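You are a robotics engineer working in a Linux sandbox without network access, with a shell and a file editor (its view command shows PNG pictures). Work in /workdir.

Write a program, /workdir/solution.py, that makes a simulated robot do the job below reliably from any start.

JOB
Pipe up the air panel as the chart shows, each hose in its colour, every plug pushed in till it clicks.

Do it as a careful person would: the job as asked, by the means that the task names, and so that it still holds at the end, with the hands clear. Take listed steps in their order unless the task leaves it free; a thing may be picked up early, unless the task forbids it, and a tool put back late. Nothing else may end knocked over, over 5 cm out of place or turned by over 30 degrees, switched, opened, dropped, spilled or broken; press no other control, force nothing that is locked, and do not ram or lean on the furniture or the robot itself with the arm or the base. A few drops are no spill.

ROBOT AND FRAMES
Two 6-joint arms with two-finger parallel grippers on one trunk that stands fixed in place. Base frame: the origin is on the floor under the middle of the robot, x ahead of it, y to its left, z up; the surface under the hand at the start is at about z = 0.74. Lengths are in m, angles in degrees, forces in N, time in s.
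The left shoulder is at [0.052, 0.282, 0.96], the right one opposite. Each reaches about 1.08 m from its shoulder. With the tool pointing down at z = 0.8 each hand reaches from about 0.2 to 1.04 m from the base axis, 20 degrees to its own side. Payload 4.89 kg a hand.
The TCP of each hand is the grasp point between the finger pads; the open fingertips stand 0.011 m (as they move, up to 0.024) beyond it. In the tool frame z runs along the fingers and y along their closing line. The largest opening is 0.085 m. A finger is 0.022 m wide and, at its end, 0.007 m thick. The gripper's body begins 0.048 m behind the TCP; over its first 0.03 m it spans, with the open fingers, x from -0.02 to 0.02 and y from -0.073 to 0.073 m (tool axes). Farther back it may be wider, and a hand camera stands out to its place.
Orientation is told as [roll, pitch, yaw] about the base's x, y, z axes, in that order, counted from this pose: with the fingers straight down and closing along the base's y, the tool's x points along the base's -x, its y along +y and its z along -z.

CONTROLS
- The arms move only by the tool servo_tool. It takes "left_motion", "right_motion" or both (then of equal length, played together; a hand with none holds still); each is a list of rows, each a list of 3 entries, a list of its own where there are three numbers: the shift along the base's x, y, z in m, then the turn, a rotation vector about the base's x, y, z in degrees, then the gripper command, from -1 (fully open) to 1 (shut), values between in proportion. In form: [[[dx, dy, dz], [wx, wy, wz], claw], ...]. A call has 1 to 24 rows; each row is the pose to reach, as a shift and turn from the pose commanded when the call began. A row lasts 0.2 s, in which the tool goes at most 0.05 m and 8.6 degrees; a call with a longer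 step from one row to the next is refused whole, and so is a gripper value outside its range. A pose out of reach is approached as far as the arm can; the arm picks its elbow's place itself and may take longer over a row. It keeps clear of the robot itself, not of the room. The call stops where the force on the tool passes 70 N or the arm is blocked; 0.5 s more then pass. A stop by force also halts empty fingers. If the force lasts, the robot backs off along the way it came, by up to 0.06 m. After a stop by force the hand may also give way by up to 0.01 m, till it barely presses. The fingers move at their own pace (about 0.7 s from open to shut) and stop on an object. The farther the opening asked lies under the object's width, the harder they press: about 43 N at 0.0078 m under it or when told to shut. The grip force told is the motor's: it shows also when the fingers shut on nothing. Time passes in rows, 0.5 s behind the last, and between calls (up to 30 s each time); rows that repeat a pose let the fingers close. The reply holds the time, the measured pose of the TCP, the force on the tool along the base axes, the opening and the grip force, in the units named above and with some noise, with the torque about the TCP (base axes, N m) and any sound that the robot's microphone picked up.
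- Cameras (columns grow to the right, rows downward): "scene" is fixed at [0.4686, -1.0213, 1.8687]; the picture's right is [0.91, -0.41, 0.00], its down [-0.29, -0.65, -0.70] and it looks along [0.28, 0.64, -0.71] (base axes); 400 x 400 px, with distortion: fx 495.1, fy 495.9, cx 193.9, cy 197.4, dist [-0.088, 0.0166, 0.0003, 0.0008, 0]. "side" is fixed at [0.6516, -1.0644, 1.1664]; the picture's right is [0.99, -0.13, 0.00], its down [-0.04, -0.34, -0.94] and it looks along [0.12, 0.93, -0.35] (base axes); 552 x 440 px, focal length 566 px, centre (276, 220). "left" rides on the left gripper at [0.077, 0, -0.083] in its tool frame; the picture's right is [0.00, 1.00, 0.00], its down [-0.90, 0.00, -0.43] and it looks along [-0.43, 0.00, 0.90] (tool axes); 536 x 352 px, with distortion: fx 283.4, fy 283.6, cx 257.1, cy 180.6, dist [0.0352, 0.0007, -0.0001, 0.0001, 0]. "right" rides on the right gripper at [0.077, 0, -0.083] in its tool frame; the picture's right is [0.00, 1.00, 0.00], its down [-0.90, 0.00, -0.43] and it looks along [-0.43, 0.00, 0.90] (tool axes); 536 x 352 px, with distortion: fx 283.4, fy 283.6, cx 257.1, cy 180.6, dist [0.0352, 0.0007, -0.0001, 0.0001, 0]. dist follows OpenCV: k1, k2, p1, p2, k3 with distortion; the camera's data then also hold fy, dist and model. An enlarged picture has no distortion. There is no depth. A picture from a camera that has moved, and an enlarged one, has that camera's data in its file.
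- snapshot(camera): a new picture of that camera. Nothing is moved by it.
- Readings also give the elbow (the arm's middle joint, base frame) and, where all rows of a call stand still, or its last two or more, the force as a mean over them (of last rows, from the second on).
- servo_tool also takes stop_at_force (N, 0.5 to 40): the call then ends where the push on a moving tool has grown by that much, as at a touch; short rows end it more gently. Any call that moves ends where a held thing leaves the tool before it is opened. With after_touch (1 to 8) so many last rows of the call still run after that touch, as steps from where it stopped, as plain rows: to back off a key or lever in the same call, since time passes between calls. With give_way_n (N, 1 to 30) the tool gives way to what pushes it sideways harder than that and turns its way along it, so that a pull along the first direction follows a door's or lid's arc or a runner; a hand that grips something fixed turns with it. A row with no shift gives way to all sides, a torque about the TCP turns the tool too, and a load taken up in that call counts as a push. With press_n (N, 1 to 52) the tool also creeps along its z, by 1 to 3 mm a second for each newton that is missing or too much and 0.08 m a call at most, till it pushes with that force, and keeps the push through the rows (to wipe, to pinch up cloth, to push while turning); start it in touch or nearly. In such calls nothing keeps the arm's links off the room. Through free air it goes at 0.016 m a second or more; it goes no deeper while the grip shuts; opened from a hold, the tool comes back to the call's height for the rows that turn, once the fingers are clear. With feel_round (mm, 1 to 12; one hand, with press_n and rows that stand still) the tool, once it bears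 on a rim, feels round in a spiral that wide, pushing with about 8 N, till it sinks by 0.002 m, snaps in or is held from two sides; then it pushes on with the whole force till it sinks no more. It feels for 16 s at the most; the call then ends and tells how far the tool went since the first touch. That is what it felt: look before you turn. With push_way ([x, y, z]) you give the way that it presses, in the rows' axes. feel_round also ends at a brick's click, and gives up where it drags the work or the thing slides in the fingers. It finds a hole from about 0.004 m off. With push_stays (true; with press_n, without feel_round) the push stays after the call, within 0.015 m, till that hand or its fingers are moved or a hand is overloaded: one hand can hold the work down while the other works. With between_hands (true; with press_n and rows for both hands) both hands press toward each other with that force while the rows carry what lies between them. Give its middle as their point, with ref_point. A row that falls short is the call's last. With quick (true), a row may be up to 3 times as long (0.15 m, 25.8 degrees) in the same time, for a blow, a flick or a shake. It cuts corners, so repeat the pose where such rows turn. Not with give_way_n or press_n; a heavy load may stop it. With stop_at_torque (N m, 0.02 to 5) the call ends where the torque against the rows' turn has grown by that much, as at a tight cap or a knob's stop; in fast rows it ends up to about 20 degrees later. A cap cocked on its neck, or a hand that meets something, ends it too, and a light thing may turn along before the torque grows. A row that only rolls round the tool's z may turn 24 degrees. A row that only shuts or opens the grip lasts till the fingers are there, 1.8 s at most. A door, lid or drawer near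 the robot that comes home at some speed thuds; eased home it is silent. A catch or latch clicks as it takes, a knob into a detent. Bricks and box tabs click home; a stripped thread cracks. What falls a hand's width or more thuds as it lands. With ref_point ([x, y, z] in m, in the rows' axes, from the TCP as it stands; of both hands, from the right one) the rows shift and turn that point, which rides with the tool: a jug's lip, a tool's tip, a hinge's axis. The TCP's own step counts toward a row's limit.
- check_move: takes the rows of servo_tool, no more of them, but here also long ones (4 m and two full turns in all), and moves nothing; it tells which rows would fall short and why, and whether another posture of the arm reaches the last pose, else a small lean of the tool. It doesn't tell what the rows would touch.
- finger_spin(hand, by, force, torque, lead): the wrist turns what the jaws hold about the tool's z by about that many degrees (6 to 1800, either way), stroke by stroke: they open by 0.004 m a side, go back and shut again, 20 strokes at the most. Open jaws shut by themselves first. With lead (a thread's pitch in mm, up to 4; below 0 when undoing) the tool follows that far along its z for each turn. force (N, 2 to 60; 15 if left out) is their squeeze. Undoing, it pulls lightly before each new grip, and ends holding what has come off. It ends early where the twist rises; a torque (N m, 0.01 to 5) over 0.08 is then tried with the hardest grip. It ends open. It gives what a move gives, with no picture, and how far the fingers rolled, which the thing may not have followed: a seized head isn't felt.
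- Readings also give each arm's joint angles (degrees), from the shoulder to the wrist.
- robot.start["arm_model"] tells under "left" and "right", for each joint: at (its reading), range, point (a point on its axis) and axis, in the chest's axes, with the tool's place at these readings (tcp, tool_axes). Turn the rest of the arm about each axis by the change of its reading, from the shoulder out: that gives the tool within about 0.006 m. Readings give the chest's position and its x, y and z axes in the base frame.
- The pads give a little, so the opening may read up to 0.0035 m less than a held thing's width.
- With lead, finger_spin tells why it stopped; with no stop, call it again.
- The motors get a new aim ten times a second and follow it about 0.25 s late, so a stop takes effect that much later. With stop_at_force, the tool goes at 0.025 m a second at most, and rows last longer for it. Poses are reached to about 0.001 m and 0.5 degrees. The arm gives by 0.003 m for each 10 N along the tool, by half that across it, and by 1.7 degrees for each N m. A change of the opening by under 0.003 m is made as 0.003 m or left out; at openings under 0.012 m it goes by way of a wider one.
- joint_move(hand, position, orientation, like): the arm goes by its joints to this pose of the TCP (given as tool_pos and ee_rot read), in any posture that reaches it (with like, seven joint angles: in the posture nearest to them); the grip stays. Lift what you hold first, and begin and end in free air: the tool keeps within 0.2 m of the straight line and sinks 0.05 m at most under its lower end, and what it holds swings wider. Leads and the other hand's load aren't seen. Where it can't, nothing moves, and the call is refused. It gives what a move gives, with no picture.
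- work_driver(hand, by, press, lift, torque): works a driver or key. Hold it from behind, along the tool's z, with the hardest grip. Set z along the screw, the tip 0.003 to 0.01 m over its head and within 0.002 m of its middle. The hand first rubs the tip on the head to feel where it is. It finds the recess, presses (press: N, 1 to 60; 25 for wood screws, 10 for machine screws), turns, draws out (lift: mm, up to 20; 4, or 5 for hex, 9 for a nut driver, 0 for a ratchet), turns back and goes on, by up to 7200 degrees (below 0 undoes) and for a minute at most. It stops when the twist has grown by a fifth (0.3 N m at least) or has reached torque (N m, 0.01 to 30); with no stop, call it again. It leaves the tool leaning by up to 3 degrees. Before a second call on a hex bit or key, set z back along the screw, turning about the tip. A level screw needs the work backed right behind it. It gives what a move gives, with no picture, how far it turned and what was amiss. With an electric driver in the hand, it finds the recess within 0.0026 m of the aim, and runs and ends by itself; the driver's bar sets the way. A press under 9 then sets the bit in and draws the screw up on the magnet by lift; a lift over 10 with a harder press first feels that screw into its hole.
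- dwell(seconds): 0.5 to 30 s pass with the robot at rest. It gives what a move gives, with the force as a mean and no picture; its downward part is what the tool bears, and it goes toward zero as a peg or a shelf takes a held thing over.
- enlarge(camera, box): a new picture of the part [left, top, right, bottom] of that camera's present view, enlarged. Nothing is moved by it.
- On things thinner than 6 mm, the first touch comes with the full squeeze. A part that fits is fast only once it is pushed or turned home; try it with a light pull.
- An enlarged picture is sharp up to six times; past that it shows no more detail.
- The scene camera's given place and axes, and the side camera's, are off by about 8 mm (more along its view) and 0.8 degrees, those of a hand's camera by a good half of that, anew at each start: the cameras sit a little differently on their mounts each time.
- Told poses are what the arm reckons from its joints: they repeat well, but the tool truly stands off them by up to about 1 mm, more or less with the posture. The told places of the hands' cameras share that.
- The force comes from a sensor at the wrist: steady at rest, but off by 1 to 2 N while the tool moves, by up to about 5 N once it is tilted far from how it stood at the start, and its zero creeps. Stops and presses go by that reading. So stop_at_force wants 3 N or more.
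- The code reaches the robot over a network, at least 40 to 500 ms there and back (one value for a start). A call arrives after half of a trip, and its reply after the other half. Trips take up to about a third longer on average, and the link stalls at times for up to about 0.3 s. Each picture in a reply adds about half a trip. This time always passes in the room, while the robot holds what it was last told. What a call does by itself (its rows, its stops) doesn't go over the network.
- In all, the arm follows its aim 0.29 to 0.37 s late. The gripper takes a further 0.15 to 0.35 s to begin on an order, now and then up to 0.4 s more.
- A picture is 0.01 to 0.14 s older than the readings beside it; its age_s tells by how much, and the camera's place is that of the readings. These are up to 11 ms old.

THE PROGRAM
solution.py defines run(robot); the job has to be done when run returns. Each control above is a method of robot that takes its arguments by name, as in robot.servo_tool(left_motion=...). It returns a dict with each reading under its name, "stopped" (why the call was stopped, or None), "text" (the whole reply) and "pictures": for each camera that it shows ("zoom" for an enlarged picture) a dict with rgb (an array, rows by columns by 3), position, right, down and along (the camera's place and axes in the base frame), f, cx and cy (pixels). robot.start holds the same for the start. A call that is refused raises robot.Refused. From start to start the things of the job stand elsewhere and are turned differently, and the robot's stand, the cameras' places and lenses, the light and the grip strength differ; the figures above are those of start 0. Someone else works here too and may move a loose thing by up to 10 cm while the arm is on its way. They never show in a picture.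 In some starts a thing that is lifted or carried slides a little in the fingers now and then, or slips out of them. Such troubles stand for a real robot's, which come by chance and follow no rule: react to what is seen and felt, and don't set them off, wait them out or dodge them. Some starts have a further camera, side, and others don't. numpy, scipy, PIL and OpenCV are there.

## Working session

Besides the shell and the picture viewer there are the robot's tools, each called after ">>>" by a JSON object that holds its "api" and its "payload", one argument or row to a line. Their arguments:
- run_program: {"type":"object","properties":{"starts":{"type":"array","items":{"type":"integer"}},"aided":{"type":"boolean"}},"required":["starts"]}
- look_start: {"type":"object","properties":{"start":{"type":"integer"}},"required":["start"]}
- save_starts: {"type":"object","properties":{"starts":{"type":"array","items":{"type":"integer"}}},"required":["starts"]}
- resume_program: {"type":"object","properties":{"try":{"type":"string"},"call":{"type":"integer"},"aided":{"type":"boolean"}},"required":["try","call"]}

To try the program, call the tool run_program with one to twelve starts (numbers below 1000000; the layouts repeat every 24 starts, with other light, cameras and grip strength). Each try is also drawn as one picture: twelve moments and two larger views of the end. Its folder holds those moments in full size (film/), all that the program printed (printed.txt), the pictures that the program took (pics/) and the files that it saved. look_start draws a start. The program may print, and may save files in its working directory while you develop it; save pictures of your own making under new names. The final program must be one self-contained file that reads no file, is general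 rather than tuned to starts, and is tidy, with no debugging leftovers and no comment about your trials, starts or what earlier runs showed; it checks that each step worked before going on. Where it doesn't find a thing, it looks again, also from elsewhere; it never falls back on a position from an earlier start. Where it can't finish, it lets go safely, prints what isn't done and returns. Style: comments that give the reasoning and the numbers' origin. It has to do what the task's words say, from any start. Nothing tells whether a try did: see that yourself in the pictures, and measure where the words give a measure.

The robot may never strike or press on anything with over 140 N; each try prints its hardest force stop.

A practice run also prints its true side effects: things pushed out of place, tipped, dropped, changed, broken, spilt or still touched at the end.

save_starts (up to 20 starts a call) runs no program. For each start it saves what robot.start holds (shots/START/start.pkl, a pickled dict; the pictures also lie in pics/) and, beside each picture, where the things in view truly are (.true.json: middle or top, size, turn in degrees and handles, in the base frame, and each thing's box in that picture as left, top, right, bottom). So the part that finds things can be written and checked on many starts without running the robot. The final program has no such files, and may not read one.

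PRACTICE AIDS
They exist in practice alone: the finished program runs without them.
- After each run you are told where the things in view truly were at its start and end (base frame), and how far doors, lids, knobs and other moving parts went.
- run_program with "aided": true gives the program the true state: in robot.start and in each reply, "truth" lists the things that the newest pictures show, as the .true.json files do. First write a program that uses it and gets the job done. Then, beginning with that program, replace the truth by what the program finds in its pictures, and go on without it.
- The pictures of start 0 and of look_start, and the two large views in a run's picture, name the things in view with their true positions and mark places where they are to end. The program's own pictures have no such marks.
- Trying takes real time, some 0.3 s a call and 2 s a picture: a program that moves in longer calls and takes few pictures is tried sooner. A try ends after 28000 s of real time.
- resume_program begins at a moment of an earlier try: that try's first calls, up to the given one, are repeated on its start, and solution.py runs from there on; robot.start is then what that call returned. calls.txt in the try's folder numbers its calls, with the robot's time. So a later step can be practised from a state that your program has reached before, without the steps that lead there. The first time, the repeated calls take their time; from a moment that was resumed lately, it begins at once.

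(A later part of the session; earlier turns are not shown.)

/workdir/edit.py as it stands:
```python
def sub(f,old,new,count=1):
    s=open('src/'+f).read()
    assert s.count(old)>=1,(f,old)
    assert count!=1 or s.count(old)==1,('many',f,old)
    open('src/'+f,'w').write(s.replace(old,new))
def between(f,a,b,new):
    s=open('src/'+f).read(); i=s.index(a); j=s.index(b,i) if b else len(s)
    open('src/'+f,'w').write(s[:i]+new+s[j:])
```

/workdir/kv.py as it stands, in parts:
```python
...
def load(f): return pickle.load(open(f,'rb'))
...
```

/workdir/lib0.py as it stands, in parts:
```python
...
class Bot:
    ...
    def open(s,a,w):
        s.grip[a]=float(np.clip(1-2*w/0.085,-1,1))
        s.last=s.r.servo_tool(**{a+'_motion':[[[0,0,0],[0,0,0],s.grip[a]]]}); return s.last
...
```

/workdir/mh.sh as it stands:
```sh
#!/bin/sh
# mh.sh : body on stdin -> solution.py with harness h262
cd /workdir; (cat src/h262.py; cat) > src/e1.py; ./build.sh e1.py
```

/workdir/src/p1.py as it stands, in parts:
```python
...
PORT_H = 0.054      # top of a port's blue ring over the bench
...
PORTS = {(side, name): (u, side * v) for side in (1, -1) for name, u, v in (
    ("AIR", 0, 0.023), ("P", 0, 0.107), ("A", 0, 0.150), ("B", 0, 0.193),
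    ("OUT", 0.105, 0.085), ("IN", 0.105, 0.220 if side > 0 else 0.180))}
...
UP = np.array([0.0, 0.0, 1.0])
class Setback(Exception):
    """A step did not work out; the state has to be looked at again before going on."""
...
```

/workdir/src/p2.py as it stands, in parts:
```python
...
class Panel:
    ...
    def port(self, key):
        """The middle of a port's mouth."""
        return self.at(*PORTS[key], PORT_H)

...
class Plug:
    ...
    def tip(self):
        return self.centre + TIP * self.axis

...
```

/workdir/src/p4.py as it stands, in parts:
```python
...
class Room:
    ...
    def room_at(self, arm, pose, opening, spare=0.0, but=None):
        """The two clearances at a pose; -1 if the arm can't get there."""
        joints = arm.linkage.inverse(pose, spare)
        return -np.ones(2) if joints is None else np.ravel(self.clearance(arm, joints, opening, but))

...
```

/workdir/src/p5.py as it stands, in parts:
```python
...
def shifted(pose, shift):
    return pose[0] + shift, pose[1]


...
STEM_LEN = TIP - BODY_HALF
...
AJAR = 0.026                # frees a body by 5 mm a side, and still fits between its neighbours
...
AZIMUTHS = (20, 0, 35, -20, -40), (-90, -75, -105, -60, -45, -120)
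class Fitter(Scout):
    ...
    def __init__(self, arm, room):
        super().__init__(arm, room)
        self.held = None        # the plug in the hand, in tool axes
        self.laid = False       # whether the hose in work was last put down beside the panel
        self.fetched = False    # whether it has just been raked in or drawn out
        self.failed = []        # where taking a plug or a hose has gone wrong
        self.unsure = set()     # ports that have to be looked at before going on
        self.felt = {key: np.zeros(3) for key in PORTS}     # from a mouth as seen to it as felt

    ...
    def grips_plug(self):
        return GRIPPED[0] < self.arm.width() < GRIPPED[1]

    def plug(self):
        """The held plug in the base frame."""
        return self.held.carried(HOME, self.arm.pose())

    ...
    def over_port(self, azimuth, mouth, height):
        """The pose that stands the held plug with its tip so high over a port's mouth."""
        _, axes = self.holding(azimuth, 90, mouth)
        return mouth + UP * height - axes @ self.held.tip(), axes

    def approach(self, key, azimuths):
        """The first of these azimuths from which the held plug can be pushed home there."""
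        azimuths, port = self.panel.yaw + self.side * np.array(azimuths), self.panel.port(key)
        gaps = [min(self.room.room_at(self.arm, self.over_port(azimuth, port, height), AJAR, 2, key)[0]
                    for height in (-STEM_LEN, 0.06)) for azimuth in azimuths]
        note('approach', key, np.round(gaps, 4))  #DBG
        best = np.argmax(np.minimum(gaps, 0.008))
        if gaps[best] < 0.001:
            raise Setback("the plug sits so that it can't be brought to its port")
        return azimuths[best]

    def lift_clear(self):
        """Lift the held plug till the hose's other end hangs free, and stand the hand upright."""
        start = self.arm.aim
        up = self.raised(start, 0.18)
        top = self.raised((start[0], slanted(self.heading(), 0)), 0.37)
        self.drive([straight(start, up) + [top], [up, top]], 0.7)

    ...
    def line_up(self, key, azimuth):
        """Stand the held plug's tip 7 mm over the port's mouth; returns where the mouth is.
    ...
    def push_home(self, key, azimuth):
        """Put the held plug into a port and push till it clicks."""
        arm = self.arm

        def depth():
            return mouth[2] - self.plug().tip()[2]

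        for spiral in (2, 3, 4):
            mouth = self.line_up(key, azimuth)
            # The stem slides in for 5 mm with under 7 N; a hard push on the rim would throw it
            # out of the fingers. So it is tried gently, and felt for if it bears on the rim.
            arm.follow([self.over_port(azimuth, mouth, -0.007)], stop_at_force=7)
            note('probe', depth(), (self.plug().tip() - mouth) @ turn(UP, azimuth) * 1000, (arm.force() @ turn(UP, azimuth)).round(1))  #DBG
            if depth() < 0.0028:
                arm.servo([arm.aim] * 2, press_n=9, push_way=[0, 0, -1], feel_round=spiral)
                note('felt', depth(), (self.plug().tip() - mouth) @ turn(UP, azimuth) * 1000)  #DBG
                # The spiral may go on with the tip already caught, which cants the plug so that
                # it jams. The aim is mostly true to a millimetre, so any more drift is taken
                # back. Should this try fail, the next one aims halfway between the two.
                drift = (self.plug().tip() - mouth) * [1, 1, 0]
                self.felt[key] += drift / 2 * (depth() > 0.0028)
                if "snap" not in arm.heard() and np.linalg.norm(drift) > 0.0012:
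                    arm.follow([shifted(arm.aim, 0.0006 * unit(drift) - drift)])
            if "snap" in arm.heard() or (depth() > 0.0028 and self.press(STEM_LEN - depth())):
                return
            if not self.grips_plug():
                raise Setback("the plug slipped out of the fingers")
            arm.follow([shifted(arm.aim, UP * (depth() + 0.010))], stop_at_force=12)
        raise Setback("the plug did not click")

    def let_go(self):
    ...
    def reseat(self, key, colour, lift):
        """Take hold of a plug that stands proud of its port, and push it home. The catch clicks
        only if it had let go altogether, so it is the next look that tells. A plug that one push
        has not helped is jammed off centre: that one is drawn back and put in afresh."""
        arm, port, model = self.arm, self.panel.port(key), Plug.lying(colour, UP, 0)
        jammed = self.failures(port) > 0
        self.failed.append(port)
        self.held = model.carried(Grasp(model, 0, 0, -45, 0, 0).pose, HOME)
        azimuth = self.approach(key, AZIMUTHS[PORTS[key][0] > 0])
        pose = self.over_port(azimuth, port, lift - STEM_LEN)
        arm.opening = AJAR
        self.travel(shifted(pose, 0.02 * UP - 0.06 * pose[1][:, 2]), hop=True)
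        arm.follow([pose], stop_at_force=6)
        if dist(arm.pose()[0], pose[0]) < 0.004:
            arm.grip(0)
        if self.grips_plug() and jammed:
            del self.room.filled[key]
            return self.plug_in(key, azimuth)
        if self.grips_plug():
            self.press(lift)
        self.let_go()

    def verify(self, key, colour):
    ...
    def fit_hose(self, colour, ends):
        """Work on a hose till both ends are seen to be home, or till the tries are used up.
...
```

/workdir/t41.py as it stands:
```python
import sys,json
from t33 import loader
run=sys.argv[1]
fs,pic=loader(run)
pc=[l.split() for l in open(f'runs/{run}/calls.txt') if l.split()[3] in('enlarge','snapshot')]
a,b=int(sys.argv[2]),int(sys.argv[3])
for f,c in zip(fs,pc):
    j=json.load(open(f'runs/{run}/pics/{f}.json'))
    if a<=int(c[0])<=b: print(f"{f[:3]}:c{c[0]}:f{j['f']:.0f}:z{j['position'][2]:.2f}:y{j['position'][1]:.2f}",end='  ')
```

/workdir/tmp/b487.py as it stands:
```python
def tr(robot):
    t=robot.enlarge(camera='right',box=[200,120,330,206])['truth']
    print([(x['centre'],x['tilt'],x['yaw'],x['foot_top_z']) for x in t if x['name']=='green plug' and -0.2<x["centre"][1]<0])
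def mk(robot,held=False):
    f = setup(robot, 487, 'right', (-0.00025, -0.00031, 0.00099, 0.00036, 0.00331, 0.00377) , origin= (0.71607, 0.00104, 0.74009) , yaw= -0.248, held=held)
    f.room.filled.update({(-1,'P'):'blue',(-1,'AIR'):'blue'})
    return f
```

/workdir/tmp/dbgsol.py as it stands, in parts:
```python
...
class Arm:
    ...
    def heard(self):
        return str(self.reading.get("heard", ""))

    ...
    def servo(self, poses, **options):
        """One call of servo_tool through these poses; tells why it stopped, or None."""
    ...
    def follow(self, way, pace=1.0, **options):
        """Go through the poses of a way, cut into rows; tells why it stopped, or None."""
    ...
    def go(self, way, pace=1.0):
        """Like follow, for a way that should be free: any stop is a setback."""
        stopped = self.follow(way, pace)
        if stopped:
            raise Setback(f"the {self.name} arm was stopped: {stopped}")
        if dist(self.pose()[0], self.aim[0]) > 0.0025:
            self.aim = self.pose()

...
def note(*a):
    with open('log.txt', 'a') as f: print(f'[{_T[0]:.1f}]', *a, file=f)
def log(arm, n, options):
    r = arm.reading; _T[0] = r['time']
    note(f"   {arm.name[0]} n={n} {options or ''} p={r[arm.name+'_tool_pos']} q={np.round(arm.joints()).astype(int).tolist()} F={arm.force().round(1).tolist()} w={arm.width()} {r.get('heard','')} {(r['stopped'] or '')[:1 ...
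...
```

```bash
cd /workdir; (cat tmp/b487.py; cat <<'E'
def run(robot):
    f=mk(robot); key=(-1,'A'); f.room.filled[key]='green'; f.arm.opening=AJAR
    arm=f.arm; REST=np.array([2.0,-0.2,-0.3])
    def press(distance):
        for force, more in ((22, distance + 0.006), (22,0), (22,0), (34, 0.006), (22,0)):
            side=(arm.force()-REST)*[1,1,0]
            arm.servo([shifted(arm.aim, 0.0004*side-UP * more)], **({'stop_at_force':force} if more else {}))
            print('   push',force,round(more,4),round(f.plug().tip()[2] - f.panel.bench - PORT_H,4),(arm.force()-REST).round(1),arm.heard(),end=' '); tr(robot)
            if "snap" in arm.heard(): return True
        return False
    f.press=press
    f.reseat(key,'green',0.0017); tr(robot)
    for dx in (-1.4,0,-1.4,0):
        f.failed=[f.panel.port(key)]; f.felt[key]=np.array([dx/1000,0,0])
        note('=== dx',dx)
        f.reseat(key,'green',0.001); print(dx,f.felt[key],end=' '); tr(robot)
E
) | ./mh.sh
```

```text
(no output)
```

>>> {"api": "resume_program", "payload": {
  "try": "047_start487",
  "call": 279,
  "aided": true
}}

```text
start 487: the program ran to its end; ended at 811 s after 109 calls; force stops 0; side effects: none; picture: runs/054_start487/film.png
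truly, at the start (base frame, m): blue air hose middle [0.975, 0.181, 0.743]; blue plug middle [0.952, 0.018, 0.746], turned -168.0 degrees; blue plug middle [1.042, 0.334, 0.746], turned 156.0 degrees; green air hose middle [0.969, 0.264, 0.744]; green plug middle [1.007, 0.101, 0.746], turned -150.0 degrees; green plug middle [0.933, 0.427, 0.746], turned -167.0 degrees; orange air hose middle [1.048, 0.197, 0.743]; orange plug middle [1.013, 0.033, 0.746], turned 165.0 degrees; orange plug middle [1.083, 0.361, 0.746], turned 165.0 degrees; blue air hose middle [0.92, -0.302, 0.743]; blue plug middle [0.927, -0.134, 0.746], turned -174.0 degrees; blue plug middle [0.912, -0.47, 0.746], turned -174.0 degrees; green air hose middle [1.033, -0.187, 0.743]; green plug middle [1.002, -0.022, 0.746], turned -157.0 degrees; green plug middle [1.064, -0.352, 0.746], turned -159.0 degrees; orange air hose middle [0.906, -0.218, 0.743]
truly, at the end (base frame, m): blue air hose middle [0.975, 0.181, 0.743]; blue plug middle [0.952, 0.018, 0.746], turned -168.0 degrees; blue plug middle [1.042, 0.334, 0.746], turned 156.0 degrees; green air hose middle [0.969, 0.264, 0.744]; green plug middle [1.007, 0.101, 0.746], turned -150.0 degrees; green plug middle [0.933, 0.427, 0.746], turned -167.0 degrees; orange air hose middle [1.048, 0.197, 0.743]; orange plug middle [1.013, 0.033, 0.746], turned 165.0 degrees; orange plug middle [1.083, 0.361, 0.746], turned 165.0 degrees; blue air hose middle [0.732, -0.1, 0.844]; blue plug middle [0.715, -0.023, 0.8], turned 32.0 degrees; blue plug middle [0.715, -0.107, 0.8], turned -179.0 degrees; green air hose middle [0.722, -0.203, 0.79]; green plug middle [0.743, -0.341, 0.747], turned 39.0 degrees; green plug middle [0.714, -0.15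, 0.803], turned -92.0 degrees; orange air hose middle [0.904, -0.217, 0.743]
7 -0.0101 [-2.6 -2.3 15.1]  [([0.714, -0.15, 0.802], 4, -92.0, [0.784, 0.821])]
   push 22 0 -0.0102 [-2.6 -2.4 15.1]  [([0.714, -0.15, 0.802], 4, -92.0, [0.784, 0.821])]
   push 22 0 -0.0107 [ 2.3  1.  14.4]  [([0.714, -0.15, 0.802], 4, -92.0, [0.784, 0.821])]
   push 34 0.006 -0.0122 [-3.2 -1.  22.2]  [([0.713, -0.15, 0.801], 7, -90.0, [0.783, 0.82])]
   push 22 0 -0.0122 [ 0.5 -1.4 20.9]  [([0.713, -0.15, 0.801], 7, -91.0, [0.783, 0.82])]
[([0.714, -0.15, 0.802], 4, -91.0, [0.784, 0.82])]
   push 22 0.0121 -0.0099 [-2.3 -2.  18.9]  [([0.715, -0.15, 0.802], 2, -92.0, [0.784, 0.821])]
   push 22 0 -0.01 [ 0.4  1.3 17.9]  [([0.715, -0.15, 0.802], 1, -92.0, [0.784, 0.821])]
   push 22 0 -0.01 [-1.5 -1.5 18.3]  [([0.715, -0.15, 0.802], 1, -92.0, [0.784, 0.82])]
   push 34 0.006 -0.0132 [-1.8 -1.5 23.1] snap [([0.714, -0.15, 0.801], 5, -91.0, [0.783, 0.82])]
-1.4 [-0.0015 -0.0001  0.    ] [([0.714, -0.15, 0.803], 3, -91.0, [0.784, 0.821])]
   push 22 0.0121 -0.0105 [-2.3  0.4 17.9]  [([0.714, -0.15, 0.802], 2, -92.0, [0.784, 0.821])]
   push 22 0 -0.0106 [-1.6 -1.6 17.3]  [([0.714, -0.15, 0.802], 2, -92.0, [0.784, 0.821])]
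   push 22 0 -0.0106 [ 1.  -0.4 17.2]  [([0.714, -0.15, 0.802], 3, -92.0, [0.784, 0.821])]
   push 34 0.006 -0.0111 [-1.4  0.5 28.1]  [([0.714, -0.15, 0.802], 3, -92.0, [0.783, 0.82])]
   push 22 0 -0.0111 [ 0.1 -1.1 27.7]  [([0.714, -0.15, 0.802], 3, -92.0, [0.783, 0.82])]
   push 22 0.0118 -0.0105 [-2.3 -1.2 18.2]  [([0.715, -0.15, 0.802], 1, -91.0, [0.784, 0.821])]
   push 22 0 -0.0104 [ 1.1  0.5 17.7]  [([0.715, -0.15, 0.802], 1, -91.0, [0.784, 0.82])]
   push 22 0 -0.0105 [ 0.7 -0.1 17.4]  [([0.715, -0.15, 0.802], 1, -91.0, [0.784, 0.82])]
   push 34 0.006 -0.0127 [-3.6 -1.8 25.3] snap [([0.715, -0.15, 0.8], 1, -91.0, [0.782, 0.818])]
0 [-0.0009  0.0002  0.    ] [([0.715, -0.15, 0.801], 1, -91.0, [0.783, 0.82])]
   push 22 0.0124 -0.0111 [-2.3 -1.3 15.8] snap [([0.715, -0.15, 0.801], 2, -91.0, [0.783, 0.819])]
-1.4 [-0.0018 -0.0003  0.    ] [([0.715, -0.15, 0.801], 2, -92.0, [0.783, 0.819])]
   push 22 0.0119 -0.01 [-1.9 -2.3 19.3]  [([0.714, -0.15, 0.803], 2, -92.0, [0.784, 0.821])]
   push 22 0 -0.01 [ 1.  -0.6 17.4]  [([0.714, -0.15, 0.803], 3, -92.0, [0.784, 0.821])]
   push 22 0 -0.0101 [-2.5  0.4 18.6]  [([0.714, -0.15, 0.803], 2, -92.0, [0.784, 0.821])]
   push 34 0.006 -0.012 [-0.4 -1.6 25.8] snap [([0.714, -0.15, 0.801], 3, -92.0, [0.783, 0.819])]
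0 [-0.0014 -0.0003  0.    ] [([0.714, -0.15, 0.803], 3, -92.0, [0.784, 0.821])]
```

```bash
cd /workdir; grep "===\|probe\|] felt " runs/054_start487/log.txt | cut -c1-150; cat runs/054_start487/printed.txt | cut -c1-150
```

```text
[660.9] === dx -1.4
[675.5] probe -6.641298162801679e-05 [0.2666 0.2662 0.0664] [ 2.6 -0.2  0.3]
[681.1] felt 0.005895454075939166 [-0.2056 -0.2532 -5.8955]
[692.8] === dx 0
[707.4] probe -0.0006075472918231073 [0.4488 0.1886 0.6075] [ 2.  -0.4  0.5]
[712.2] felt 0.005877532084084924 [-1.5198  0.0885 -5.8775]
[731.9] probe 0.0005112843091645836 [-0.7466  0.2007 -0.5113] [-0.6 -0.3  0.2]
[737.9] felt 0.006228949884235613 [-0.2632  0.2923 -6.2289]
[749.5] === dx -1.4
[764.1] probe 0.00013110067708266282 [-0.6543 -0.1643 -0.1311] [ 0.1 -1.6  0.1]
[770.0] felt 0.005628722899257088 [-0.7549 -0.5353 -5.6287]
[775.7] === dx 0
[791.0] probe -0.0008411922389486293 [ 0.5582 -0.3817  0.8412] [ 2.2 -0.5  0.2]
[797.8] felt 0.006111778947867297 [-2.8157 -0.5194 -6.1118]
   push 22 0.0077 -0.0101 [-2.6 -2.3 15.1]  [([0.714, -0.15, 0.802], 4, -92.0, [0.784, 0.821])]
   push 22 0 -0.0102 [-2.6 -2.4 15.1]  [([0.714, -0.15, 0.802], 4, -92.0, [0.784, 0.821])]
   push 22 0 -0.0107 [ 2.3  1.  14.4]  [([0.714, -0.15, 0.802], 4, -92.0, [0.784, 0.821])]
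   push 34 0.006 -0.0122 [-3.2 -1.  22.2]  [([0.713, -0.15, 0.801], 7, -90.0, [0.783, 0.82])]
   push 22 0 -0.0122 [ 0.5 -1.4 20.9]  [([0.713, -0.15, 0.801], 7, -91.0, [0.783, 0.82])]
[([0.714, -0.15, 0.802], 4, -91.0, [0.784, 0.82])]
   push 22 0.0121 -0.0099 [-2.3 -2.  18.9]  [([0.715, -0.15, 0.802], 2, -92.0, [0.784, 0.821])]
   push 22 0 -0.01 [ 0.4  1.3 17.9]  [([0.715, -0.15, 0.802], 1, -92.0, [0.784, 0.821])]
   push 22 0 -0.01 [-1.5 -1.5 18.3]  [([0.715, -0.15, 0.802], 1, -92.0, [0.784, 0.82])]
   push 34 0.006 -0.0132 [-1.8 -1.5 23.1] snap [([0.714, -0.15, 0.801], 5, -91.0, [0.783, 0.82])]
-1.4 [-0.0015 -0.0001  0.    ] [([0.714, -0.15, 0.803], 3, -91.0, [0.784, 0.821])]
   push 22 0.0121 -0.0105 [-2.3  0.4 17.9]  [([0.714, -0.15, 0.802], 2, -92.0, [0.784, 0.821])]
   push 22 0 -0.0106 [-1.6 -1.6 17.3]  [([0.714, -0.15, 0.802], 2, -92.0, [0.784, 0.821])]
   push 22 0 -0.0106 [ 1.  -0.4 17.2]  [([0.714, -0.15, 0.802], 3, -92.0, [0.784, 0.821])]
   push 34 0.006 -0.0111 [-1.4  0.5 28.1]  [([0.714, -0.15, 0.802], 3, -92.0, [0.783, 0.82])]
   push 22 0 -0.0111 [ 0.1 -1.1 27.7]  [([0.714, -0.15, 0.802], 3, -92.0, [0.783, 0.82])]
   push 22 0.0118 -0.0105 [-2.3 -1.2 18.2]  [([0.715, -0.15, 0.802], 1, -91.0, [0.784, 0.821])]
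   push 22 0 -0.0104 [ 1.1  0.5 17.7]  [([0.715, -0.15, 0.802], 1, -91.0, [0.784, 0.82])]
   push 22 0 -0.0105 [ 0.7 -0.1 17.4]  [([0.715, -0.15, 0.802], 1, -91.0, [0.784, 0.82])]
   push 34 0.006 -0.0127 [-3.6 -1.8 25.3] snap [([0.715, -0.15, 0.8], 1, -91.0, [0.782, 0.818])]
0 [-0.0009  0.0002  0.    ] [([0.715, -0.15, 0.801], 1, -91.0, [0.783, 0.82])]
   push 22 0.0124 -0.0111 [-2.3 -1.3 15.8] snap [([0.715, -0.15, 0.801], 2, -91.0, [0.783, 0.819])]
-1.4 [-0.0018 -0.0003  0.    ] [([0.715, -0.15, 0.801], 2, -92.0, [0.783, 0.819])]
   push 22 0.0119 -0.01 [-1.9 -2.3 19.3]  [([0.714, -0.15, 0.803], 2, -92.0, [0.784, 0.821])]
   push 22 0 -0.01 [ 1.  -0.6 17.4]  [([0.714, -0.15, 0.803], 3, -92.0, [0.784, 0.821])]
   push 22 0 -0.0101 [-2.5  0.4 18.6]  [([0.714, -0.15, 0.803], 2, -92.0, [0.784, 0.821])]
   push 34 0.006 -0.012 [-0.4 -1.6 25.8] snap [([0.714, -0.15, 0.801], 3, -92.0, [0.783, 0.819])]
0 [-0.0014 -0.0003  0.    ] [([0.714, -0.15, 0.803], 3, -92.0, [0.784, 0.821])]
```

```bash
cd /workdir; (cat tmp/b487.py; cat <<'E'
def run(robot):
    f=mk(robot); key=(-1,'A'); f.room.filled[key]='green'; f.arm.opening=AJAR
    arm=f.arm; REST=np.array([2.0,-0.2,-0.3])
    def press(distance):
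        for force, more in ((22, distance + 0.006), (34, 0.006)):
            arm.servo([shifted(arm.aim, -UP * more)], stop_at_force=force)
            print('   push',force,round(more,4),round(f.plug().tip()[2] - f.panel.bench - PORT_H,4),(arm.force()-REST).round(1),arm.heard(),end=' '); tr(robot)
            if "snap" in arm.heard(): return True
        return True
    f.press=press
    def plug_in(k,az):
        for kk,a in (((-1,'A'),az),((-1,'B'),az),((-1,'B'),az),((-1,'A'),az+20),((-1,'A'),az+35),((-1,'A'),az)):
            print(kk,a); note('===',kk,a)
            arm.go([shifted(arm.aim,0.03*UP)],0.3)
            arm.go([f.over_port(a,f.panel.port(kk),0.02)],0.5)
            try: f.push_home(kk,a)
            except Setback as s: print(s); break
    f.plug_in=plug_in
    f.failed=[f.panel.port(key)]
    f.reseat(key,'green',0.0017)
E
) | sed 's/-0.2<x/-0.22<x/' | ./mh.sh
```

```text
(no output)
```

>>> {"api": "resume_program", "payload": {
  "try": "047_start487",
  "call": 279,
  "aided": true
}}

```text
start 487: the program ran to its end; ended at 778 s after 70 calls; force stops 0; side effects: tube green gate b is still touched; picture: runs/055_start487/film.png
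truly, at the start (base frame, m): blue air hose middle [0.975, 0.181, 0.743]; blue plug middle [0.952, 0.018, 0.746], turned -168.0 degrees; blue plug middle [1.042, 0.334, 0.746], turned 156.0 degrees; green air hose middle [0.969, 0.264, 0.744]; green plug middle [1.007, 0.101, 0.746], turned -150.0 degrees; green plug middle [0.933, 0.427, 0.746], turned -167.0 degrees; orange air hose middle [1.048, 0.197, 0.743]; orange plug middle [1.013, 0.033, 0.746], turned 165.0 degrees; orange plug middle [1.083, 0.361, 0.746], turned 165.0 degrees; blue air hose middle [0.92, -0.302, 0.743]; blue plug middle [0.927, -0.134, 0.746], turned -174.0 degrees; blue plug middle [0.912, -0.47, 0.746], turned -174.0 degrees; green air hose middle [1.033, -0.187, 0.743]; green plug middle [1.002, -0.022, 0.746], turned -157.0 degrees; green plug middle [1.064, -0.352, 0.746], turned -159.0 degrees; orange air hose middle [0.906, -0.218, 0.743]
truly, at the end (base frame, m): blue air hose middle [0.975, 0.181, 0.743]; blue plug middle [0.952, 0.018, 0.746], turned -168.0 degrees; blue plug middle [1.042, 0.334, 0.746], turned 156.0 degrees; green air hose middle [0.969, 0.264, 0.744]; green plug middle [1.007, 0.101, 0.746], turned -150.0 degrees; green plug middle [0.933, 0.427, 0.746], turned -167.0 degrees; orange air hose middle [1.048, 0.197, 0.743]; orange plug middle [1.013, 0.033, 0.746], turned 165.0 degrees; orange plug middle [1.083, 0.361, 0.746], turned 165.0 degrees; blue air hose middle [0.732, -0.1, 0.844]; blue plug middle [0.715, -0.023, 0.8], turned 32.0 degrees; blue plug middle [0.715, -0.107, 0.8], turned -179.0 degrees; green air hose middle [0.707, -0.206, 0.791]; green plug middle [0.747, -0.333, 0.748], turned 55.0 degrees; green plug middle [0.716, -0.15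, 0.8], turned -91.0 degrees; orange air hose middle [0.904, -0.217, 0.743]
(-1, 'A') -0.248
   push 22 0.0116 -0.0106 [-7.3 -2.3 18.2]  [([0.715, -0.15, 0.802], 1, -91.0, [0.784, 0.821])]
   push 34 0.006 -0.0133 [-5.8 -4.3 23.9] snap [([0.714, -0.15, 0.801], 4, -90.0, [0.783, 0.82])]
(-1, 'B') -0.248
   push 22 0.0109 -0.0121 [-1.2 -1.5 13.1] snap [([0.715, -0.193, 0.8], 1, -90.0, [0.782, 0.818])]
(-1, 'B') -0.248
   push 22 0.0106 -0.0125 [-2.2 -0.9 12.7] snap [([0.715, -0.193, 0.8], 0, -90.0, [0.782, 0.818])]
(-1, 'A') 19.752
   push 22 0.0114 -0.0126 [-2.3 -1.2 14.4] snap [([0.715, -0.15, 0.8], 1, -71.0, [0.782, 0.818])]
(-1, 'A') 34.752
   push 22 0.0097 -0.0125 [-6.3 -0.2 20.4] snap [([0.715, -0.15, 0.8], 0, -56.0, [0.782, 0.818])]
(-1, 'A') -0.248
   push 22 0.0137 -0.008 [-0.6 -0.6 21.2]  [([0.716, -0.15, 0.804], 4, -91.0, [0.786, 0.823])]
   push 34 0.006 -0.0128 [-2.2 -0.8 23.4] snap [([0.716, -0.15, 0.8], 2, -91.0, [0.782, 0.818])]
```

```bash
cd /workdir; grep "===\|probe\|] felt \|hold\|ring" runs/055_start487/log.txt | cut -c1-150; cat runs/055_start487/printed.txt | cut -c1-150
```

```text
[647.9] === (-1, 'A') -0.248
[652.0] hold slant 42 covered 16 past -0.9
[652.0] ring [ 2.7295 -0.7468 -1.7921] 0.65
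[657.8] probe -0.0005511774267304981 [ 0.2162 -0.0323  0.5512] [ 2.7 -0.6  0.7]
[664.7] felt 0.006364060190001575 [-2.8219 -0.6066 -6.3641]
[669.3] === (-1, 'B') -0.248
[674.1] hold slant 40 covered 20 past 1.2
[674.1] ring [-0.9607 -0.9932  0.1599] 0.46
[679.9] probe 0.0014268640639573116 [-0.7179 -0.5117 -1.4269] [-0.3 -1.7 -0.3]
[685.1] felt 0.007066198198952822 [-0.7714 -0.5177 -7.0662]
[686.6] === (-1, 'B') -0.248
[691.2] hold slant 41 covered 20 past 1.3
[691.2] ring [-1.4189 -1.2343  0.2065] 0.5
[697.0] probe 0.002305134341077708 [-0.3686 -0.3028 -2.3051] [-0.3 -1.9 -0.1]
[702.4] felt 0.007376979147870721 [-0.2894 -0.2908 -7.377 ]
[703.9] === (-1, 'A') 19.752
[709.3] hold slant 42 covered 20 past 1.4
[709.3] ring [ 1.8957 -0.7004 -1.6387] 0.54
[715.0] probe 0.0010730982773956566 [-0.1874 -0.0564 -1.0731] [-0.8 -1.7  0.7]
[720.4] felt 0.00662134221369115 [ 0.2296  0.0077 -6.6213]
[721.9] === (-1, 'A') 34.752
[727.1] hold slant 44 covered 20 past 1.6
[727.1] ring [-1.6731 -0.945   0.2402] 0.46
[733.0] probe 0.0013380825759461423 [-0.0285 -0.2264 -1.3381] [ 1.2 -1.7  0.9]
[750.9] felt 0.008256308207287621 [-0.0937 -1.4034 -8.2563]
[753.5] === (-1, 'A') -0.248
[759.8] hold slant 39 covered 19 past 1.3
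[759.8] ring [ 2.5453 -0.8603 -1.7851] 0.62
[767.3] probe -0.000743794327415781 [ 0.1825 -0.3175  0.7438] [ 2.3 -0.2 -0.1]
[772.3] felt 0.0043726418061474925 [ 2.0718  0.9971 -4.3726]
(-1, 'A') -0.248
   push 22 0.0116 -0.0106 [-7.3 -2.3 18.2]  [([0.715, -0.15, 0.802], 1, -91.0, [0.784, 0.821])]
   push 34 0.006 -0.0133 [-5.8 -4.3 23.9] snap [([0.714, -0.15, 0.801], 4, -90.0, [0.783, 0.82])]
(-1, 'B') -0.248
   push 22 0.0109 -0.0121 [-1.2 -1.5 13.1] snap [([0.715, -0.193, 0.8], 1, -90.0, [0.782, 0.818])]
(-1, 'B') -0.248
   push 22 0.0106 -0.0125 [-2.2 -0.9 12.7] snap [([0.715, -0.193, 0.8], 0, -90.0, [0.782, 0.818])]
(-1, 'A') 19.752
   push 22 0.0114 -0.0126 [-2.3 -1.2 14.4] snap [([0.715, -0.15, 0.8], 1, -71.0, [0.782, 0.818])]
(-1, 'A') 34.752
   push 22 0.0097 -0.0125 [-6.3 -0.2 20.4] snap [([0.715, -0.15, 0.8], 0, -56.0, [0.782, 0.818])]
(-1, 'A') -0.248
   push 22 0.0137 -0.008 [-0.6 -0.6 21.2]  [([0.716, -0.15, 0.804], 4, -91.0, [0.786, 0.823])]
   push 34 0.006 -0.0128 [-2.2 -0.8 23.4] snap [([0.716, -0.15, 0.8], 2, -91.0, [0.782, 0.818])]
```

```bash
cd /workdir; cat > e.py <<'E'
from edit import *
between('p5.py','    def approach(self','    def lift_clear(','''    def approach(self, key, azimuths=None):
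        """The first of these azimuths from which the held plug can be pushed home there. A stem
        that jams does so again at the same roll, so those that have been tried come last."""
        azimuths = self.panel.yaw + self.side * np.array(azimuths or AZIMUTHS[PORTS[key][0] > 0])
        port = self.panel.port(key)
        gaps = np.array([min(self.room.room_at(self.arm, self.over_port(azimuth, port, height), AJAR, 2, key)[0]
                             for height in (-STEM_LEN, 0.06)) for azimuth in azimuths])
        note('approach', key, np.round(gaps, 4))  #DBG
        if gaps.max() < 0.001:
            raise Setback("the plug sits so that it can't be brought to its port")
        tries = np.array([self.pushed.count((key, azimuth)) for azimuth in azimuths])
        return azimuths[np.argmax(np.where(gaps < 0.001, -np.inf, np.minimum(gaps, 0.008) - 0.005 * tries))]

''')
sub('p5.py','''azimuth = self.approach(key, AZIMUTHS[PORTS[key][0] > 0])''','''azimuth = self.approach(key)''',2)
sub('p5.py','''        self.felt = {''','''        self.pushed = []        # the ports and azimuths at which plugs have been pushed
        self.felt = {''')
sub('p5.py','''        for spiral in (2, 3, 4):
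            mouth = self.line_up(key, azimuth)
''','''        for spiral in (2, 3, 4):
            self.pushed.append((key, azimuth))
            mouth = self.line_up(key, azimuth)
''')
sub('p5.py','''            arm.follow([shifted(arm.aim, UP * (depth() + 0.010))], stop_at_force=12)
''','''            arm.follow([shifted(arm.aim, UP * (depth() + 0.010))], stop_at_force=12)
            azimuth = self.approach(key)
''')
sub('p5.py','''        if self.grips_plug():
            self.press(lift)
''','''        if self.grips_plug():
            self.pushed.append((key, azimuth))
            self.press(lift)
''')
E
python3 e.py; sed -n '/def line_up/,/def let_go/p' src/p5.py | grep -v DBG
```

```text
    def line_up(self, key, azimuth):
        """Stand the held plug's tip 7 mm over the port's mouth; returns where the mouth is.

        Plug and ring are measured from one pose, so errors in the camera's place drop out.
        What glare does to them stays, and is made up for by what has been felt at this port.
        """
        arm, port = self.arm, self.panel.port(key)
        mouth = port
        arm.go([self.over_port(azimuth, mouth, 0.010)], 0.5)
        for _ in range(3):
            self.measure()
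            home = self.over_port(azimuth, port, -STEM_LEN)
            if not self.fit_to_plug_in() or self.room.room_at(arm, home, AJAR, but=key)[0] < 0:
                raise Setback("the plug has slid so that it can't be pushed home")
            view = arm.look(port, 0.018)
            seen, share = fit_ring(view, port)
            if share > 0.5:
                # The ring's size tells its distance only about as well as the calibration does.
                sight = unit(seen - view.position)
                mouth = seen - 0.5 * sight * ((seen - port) @ sight)
            wanted = self.over_port(azimuth, mouth + self.felt[key], 0.007)
            miss = dist(wanted[0], arm.pose()[0])
            swing = np.linalg.norm(turn_between(wanted[1], arm.pose()[1]))
            arm.go([wanted], 0.5)
            if miss < 0.007 and swing < 7:
                break
        return mouth + self.felt[key]

    def press(self, distance):
        """Push the held plug down by at most so far; tells whether it clicked.

        The catch takes about 14 N, and push fits up to 30. Under that push the arm gives by up
        to 7 mm and a weak grip lets the plug creep, so a harder push goes a little farther.
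        """
        for force, more in ((22, distance + 0.006), (34, 0.006)):
            self.arm.follow([shifted(self.arm.aim, -UP * more)], stop_at_force=force)
            if "snap" in self.arm.heard():
                return True
            if not self.grips_plug():
                break
        return False

    def push_home(self, key, azimuth):
        """Put the held plug into a port and push till it clicks."""
        arm = self.arm

        def depth():
            return mouth[2] - self.plug().tip()[2]

        for spiral in (2, 3, 4):
            self.pushed.append((key, azimuth))
            mouth = self.line_up(key, azimuth)
            # The stem slides in for 5 mm with under 7 N; a hard push on the rim would throw it
            # out of the fingers. So it is tried gently, and felt for if it bears on the rim.
            arm.follow([self.over_port(azimuth, mouth, -0.007)], stop_at_force=7)
            if depth() < 0.0028:
                arm.servo([arm.aim] * 2, press_n=9, push_way=[0, 0, -1], feel_round=spiral)
                # The spiral may go on with the tip already caught, which cants the plug so that
                # it jams. The aim is mostly true to a millimetre, so any more drift is taken
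                # back. Should this try fail, the next one aims halfway between the two.
                drift = (self.plug().tip() - mouth) * [1, 1, 0]
                self.felt[key] += drift / 2 * (depth() > 0.0028)
                if "snap" not in arm.heard() and np.linalg.norm(drift) > 0.0012:
                    arm.follow([shifted(arm.aim, 0.0006 * unit(drift) - drift)])
            if "snap" in arm.heard() or (depth() > 0.0028 and self.press(STEM_LEN - depth())):
                return
            if not self.grips_plug():
                raise Setback("the plug slipped out of the fingers")
            arm.follow([shifted(arm.aim, UP * (depth() + 0.010))], stop_at_force=12)
            azimuth = self.approach(key)
        raise Setback("the plug did not click")

    def let_go(self):
```

```bash
cd /workdir; (cat tmp/b487.py; cat <<'E'
def run(robot):
    f=mk(robot); f.room.filled[(-1,'A')]='green'; f.arm.opening=AJAR
    f.unsure.add((-1,'A')); f.pushed.append(((-1,'A'),f.panel.yaw))
    f.fit_hose('green',[(-1,'A'),(-1,'OUT')])
    print(f.unsure, f.room.filled)
E
) | ./mh.sh
```

```text
(no output)
```

>>> {"api": "resume_program", "payload": {
  "try": "047_start487",
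  "call": 279
}}

```text
start 487: the program ran to its end; ended at 822 s after 77 calls; force stops 0; side effects: none; picture: runs/056_start487/film.png
truly, at the start (base frame, m): blue air hose middle [0.975, 0.181, 0.743]; blue plug middle [0.952, 0.018, 0.746], turned -168.0 degrees; blue plug middle [1.042, 0.334, 0.746], turned 156.0 degrees; green air hose middle [0.969, 0.264, 0.744]; green plug middle [1.007, 0.101, 0.746], turned -150.0 degrees; green plug middle [0.933, 0.427, 0.746], turned -167.0 degrees; orange air hose middle [1.048, 0.197, 0.743]; orange plug middle [1.013, 0.033, 0.746], turned 165.0 degrees; orange plug middle [1.083, 0.361, 0.746], turned 165.0 degrees; blue air hose middle [0.92, -0.302, 0.743]; blue plug middle [0.927, -0.134, 0.746], turned -174.0 degrees; blue plug middle [0.912, -0.47, 0.746], turned -174.0 degrees; green air hose middle [1.033, -0.187, 0.743]; green plug middle [1.002, -0.022, 0.746], turned -157.0 degrees; green plug middle [1.064, -0.352, 0.746], turned -159.0 degrees; orange air hose middle [0.906, -0.218, 0.743]
truly, at the end (base frame, m): blue air hose middle [0.975, 0.181, 0.743]; blue plug middle [0.952, 0.018, 0.746], turned -168.0 degrees; blue plug middle [1.042, 0.334, 0.746], turned 156.0 degrees; green air hose middle [0.969, 0.264, 0.744]; green plug middle [1.007, 0.101, 0.746], turned -150.0 degrees; green plug middle [0.933, 0.427, 0.746], turned -167.0 degrees; orange air hose middle [1.048, 0.197, 0.743]; orange plug middle [1.013, 0.033, 0.746], turned 165.0 degrees; orange plug middle [1.083, 0.361, 0.746], turned 165.0 degrees; blue air hose middle [0.732, -0.1, 0.844]; blue plug middle [0.715, -0.023, 0.8], turned 32.0 degrees; blue plug middle [0.715, -0.107, 0.8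], turned -179.0 degrees; green air hose middle [0.748, -0.098, 0.811]; green plug middle [0.82, -0.085, 0.8], turned -61.0 degrees; green plug middle [0.714, -0.15, 0.803], turned -124.0 degrees; orange air hose middle [0.904, -0.217, 0.743]
set() {(-1, 'P'): 'blue', (-1, 'AIR'): 'blue', (-1, 'A'): 'green', (-1, 'OUT'): 'green'}
```

```bash
cd /workdir; grep "===\|probe\|] felt \|push \|] lift\|approach\|SETB" runs/056_start487/log.txt | cut -c1-150
```

```text
[0.0] lift (-1, 'A') None 1.7
[647.7] lift (-1, 'A') 0 1.4
[654.0] lift (-1, 'A') -22 2.4
[661.0] lift (-1, 'A') 22 1.6
[661.0] approach (-1, 'A') [ 0.0004  0.0102 -0.005   0.0122  0.0121]
[674.4] push 22 -0.010583973990149827  0.015 25.5
[675.6] push 34 -0.013181545620334863  0.0143 24.4
[679.8] lift (-1, 'A') None 2.8
[685.7] lift (-1, 'A') 0 2.1
[691.6] lift (-1, 'A') -22 2.6
[698.6] lift (-1, 'A') 22 2.7
[698.6] approach (-1, 'A') [ 0.0004  0.0102 -0.005   0.0122  0.0121]
[719.5] probe 0.004853328158333281 [-0.665  -0.1867 -4.8533] [ 0.9 -1.8 -0.8]
[721.0] push 22 -0.008222151252634098  0.015 25.0
[722.2] push 34 -0.010353765308171288  0.015 25.2
[724.0] approach (-1, 'A') [-0.0007  0.0078 -0.0071  0.0125  0.0141]
[731.8] probe -0.0010085610927899058 [0.8227 0.4284 1.0086] [ 1.6 -1.1  1.6]
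[738.4] felt 0.005742246208211732 [-2.0698 -0.3768 -5.7422]
[741.1] push 22 -0.010423435700985313  0.015 24.7
[742.3] push 34 -0.011005498836321799  0.015 24.6
[744.1] approach (-1, 'A') [-0.0005  0.0088 -0.0061  0.0129  0.0133]
[751.7] probe -1.1552835759598423e-05 [ 0.0631 -0.1767  0.0116] [ 1.7  0.  -0.1]
[760.0] felt 0.006345483289946774 [-0.1377  0.825  -6.3455]
[761.5] push 22 -0.010888949516284004  0.015 25.0
[762.8] push 34 -0.012697373359308824 snap 0.015 25.2
[766.8] lift (-1, 'A') None 0.7
[790.7] approach (-1, 'OUT') [0.0201 0.0201 0.0201 0.02   0.0036 0.0201]
[806.2] probe 0.0011895623841196024 [ 0.0194 -0.0925 -1.1896] [-1.3 -0.6  1.9]
[816.4] felt 0.007131366940042683 [ 0.512   0.3565 -7.1314]
[817.8] push 22 -0.012787072804088369 snap 0.0129 24.7
[821.5] lift (-1, 'OUT') None 0.3
```

```bash
cd /workdir; grep "pic k.*seat" runs/056_start487/log.txt; cat > t50.py <<'E'
import pickle,sys,numpy as np,cv2
run=sys.argv[1]; ims=[pickle.load(open(f'runs/{run}/k{int(n):03d}.pkl','rb'))['picture']['rgb'][::-1,::-1] for n in sys.argv[2:]]
h=min(i.shape[0] for i in ims); w=min(i.shape[1] for i in ims); ims=[i[:h,:w] for i in ims]
if len(ims)%2: ims.append(ims[0]*0)
cv2.imwrite('tmp/m.png',np.vstack([np.hstack(ims[i:i+2]) for i in range(0,len(ims),2)])[...,::-1])
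E
python3 t50.py 056_start487 1 5 7 15
```

```text
[0.0]    pic k001 seat (-1, 'A')
[647.7]    pic k002 seat (-1, 'A')
[654.0]    pic k003 seat (-1, 'A')
[661.0]    pic k004 seat (-1, 'A')
[679.8]    pic k005 seat (-1, 'A')
[685.7]    pic k006 seat (-1, 'A')
[691.6]    pic k007 seat (-1, 'A')
[698.6]    pic k008 seat (-1, 'A')
[766.8]    pic k015 seat (-1, 'A')
[821.5]    pic k022 seat (-1, 'OUT')
```

View /workdir/tmp/m.png

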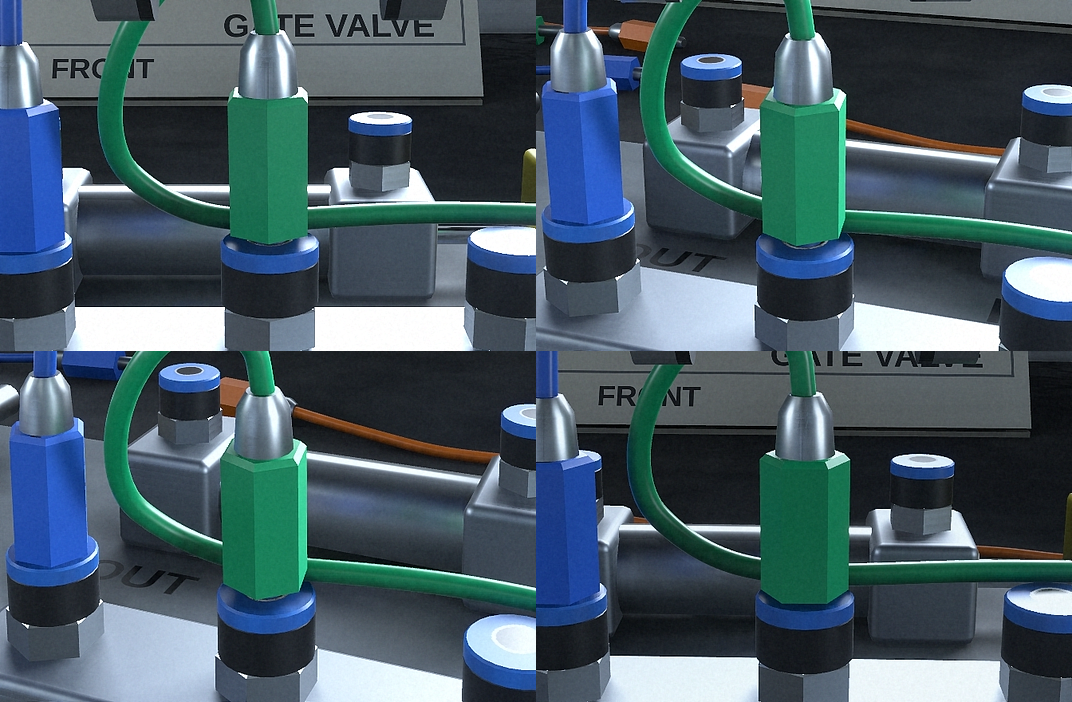

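```bash
cd /workdir; cat > t51.py <<'E'
import pickle,sys,glob,re,numpy as np,cv2
ims=[]
for f in sorted(glob.glob('runs/024*/log.txt')):
    seen=set()
    for l in open(f):
        m=re.search(r"pic k(\d+) seat \((-?1), '(\w+)'\)",l)
        if m and m.group(3) in ('A','B','P') and m.groups()[1:] not in seen:
            seen.add(m.groups()[1:])
            im=pickle.load(open(f[:-7]+f'k{m.group(1)}.pkl','rb'))['picture']['rgb'][::-1,::-1]
            im=cv2.resize(im,(200,132),interpolation=cv2.INTER_AREA).copy()
            cv2.putText(im,f[14:16]+' '+m.group(2)+m.group(3),(2,128),0,0.45,(255,255,0),1); ims.append(im)
print(len(ims)); ims=ims[:72]
while len(ims)%6: ims.append(ims[0]*0)
cv2.imwrite('tmp/m.png',np.vstack([np.hstack(ims[i:i+6]) for i in range(0,len(ims),6)])[...,::-1])
E
python3 t51.py; python3 t41.py 041_start487 85 107 | tail -30; python3 t41.py 041_start490 104 118
```

```text
72
112:c88:f713:z0.84:y-0.14  113:c89:f1382:z0.84:y-0.14  124:c98:f707:z0.83:y-0.14  130:c103:f1136:z0.89:y-0.15  132:c105:f1127:z0.89:y-0.22  134:c107:f1127:z0.89:y-0.08  130:c106:f733:z0.85:y-0.22  131:c107:f1403:z0.85:y-0.22  141:c116:f1072:z0.87:y-0.25  144:c118:f1696:z0.94:y-0.09  
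```

View /workdir/tmp/m.png

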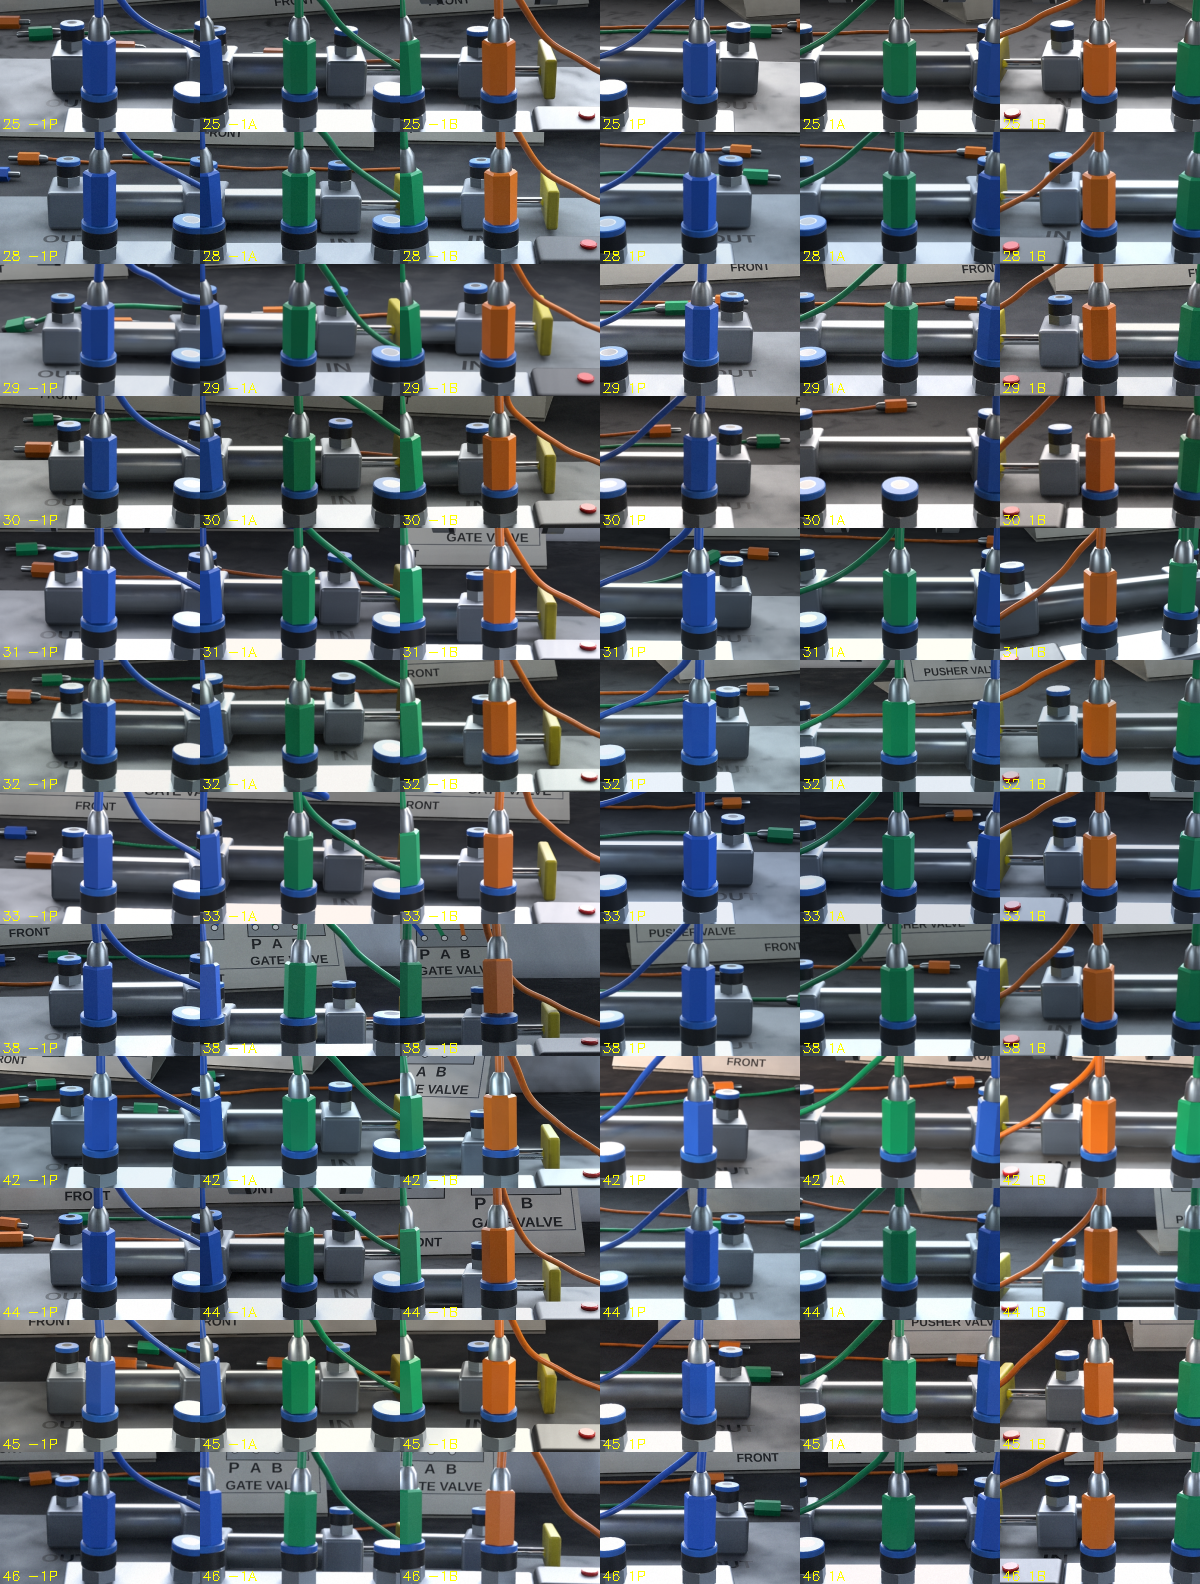

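```bash
cd /workdir; python3 - <<'E'
import cv2,numpy as np
fs=['041_start487/pics/112','041_start487/pics/113','041_start487/pics/124','041_start490/pics/130','041_start490/pics/131','041_start490/pics/141']
ims=[cv2.resize(cv2.imread(f'runs/{f}_zoom.png')[::-1,::-1],(536,352)) for f in fs]
cv2.imwrite('tmp/m.png',np.vstack([np.hstack(ims[i:i+2]) for i in range(0,6,2)]))
E
sed -n 84,108p runs/041_start487/calls.txt | tr '\n' ';'; cat runs/041_start487/printed.txt | head
```

```text
84 198.8 s servo_tool;85 201.2 s dwell;86 206.0 s servo_tool;87 207.2 s servo_tool;88 207.6 s enlarge;89 209.6 s enlarge;90 211.2 s servo_tool;91 212.9 s servo_tool;92 230.6 s servo_tool;93 231.8 s servo_tool;94 233.2 s servo_tool;95 234.5 s servo_tool;96 236.3 s servo_tool;97 237.5 s servo_tool;98 237.9 s enlarge;99 243.9 s servo_tool;100 246.0 s servo_tool;101 247.4 s servo_tool;102 250.2 s servo_tool;103 250.6 s enlarge;104 252.4 s servo_tool;105 252.8 s enlarge;106 255.3 s servo_tool;107 255.7 s enlarge;108 260.1 s servo_tool;green hose A-OUT: the plug has slid so that it can't be pushed home
The green hose is hard to get at; raking it in
green hose A-OUT: there is no room to rake the hose in
green hose A-OUT: the plug can't be reached
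The green hose is hard to get at; raking it in
green hose A-OUT: there is no room to rake the hose in
green hose A-OUT: the plug can't be reached
The green hose is hard to get at; raking it in
green hose A-OUT: there is no room to rake the hose in
green hose A-OUT: the plug can't be seen from close by
```

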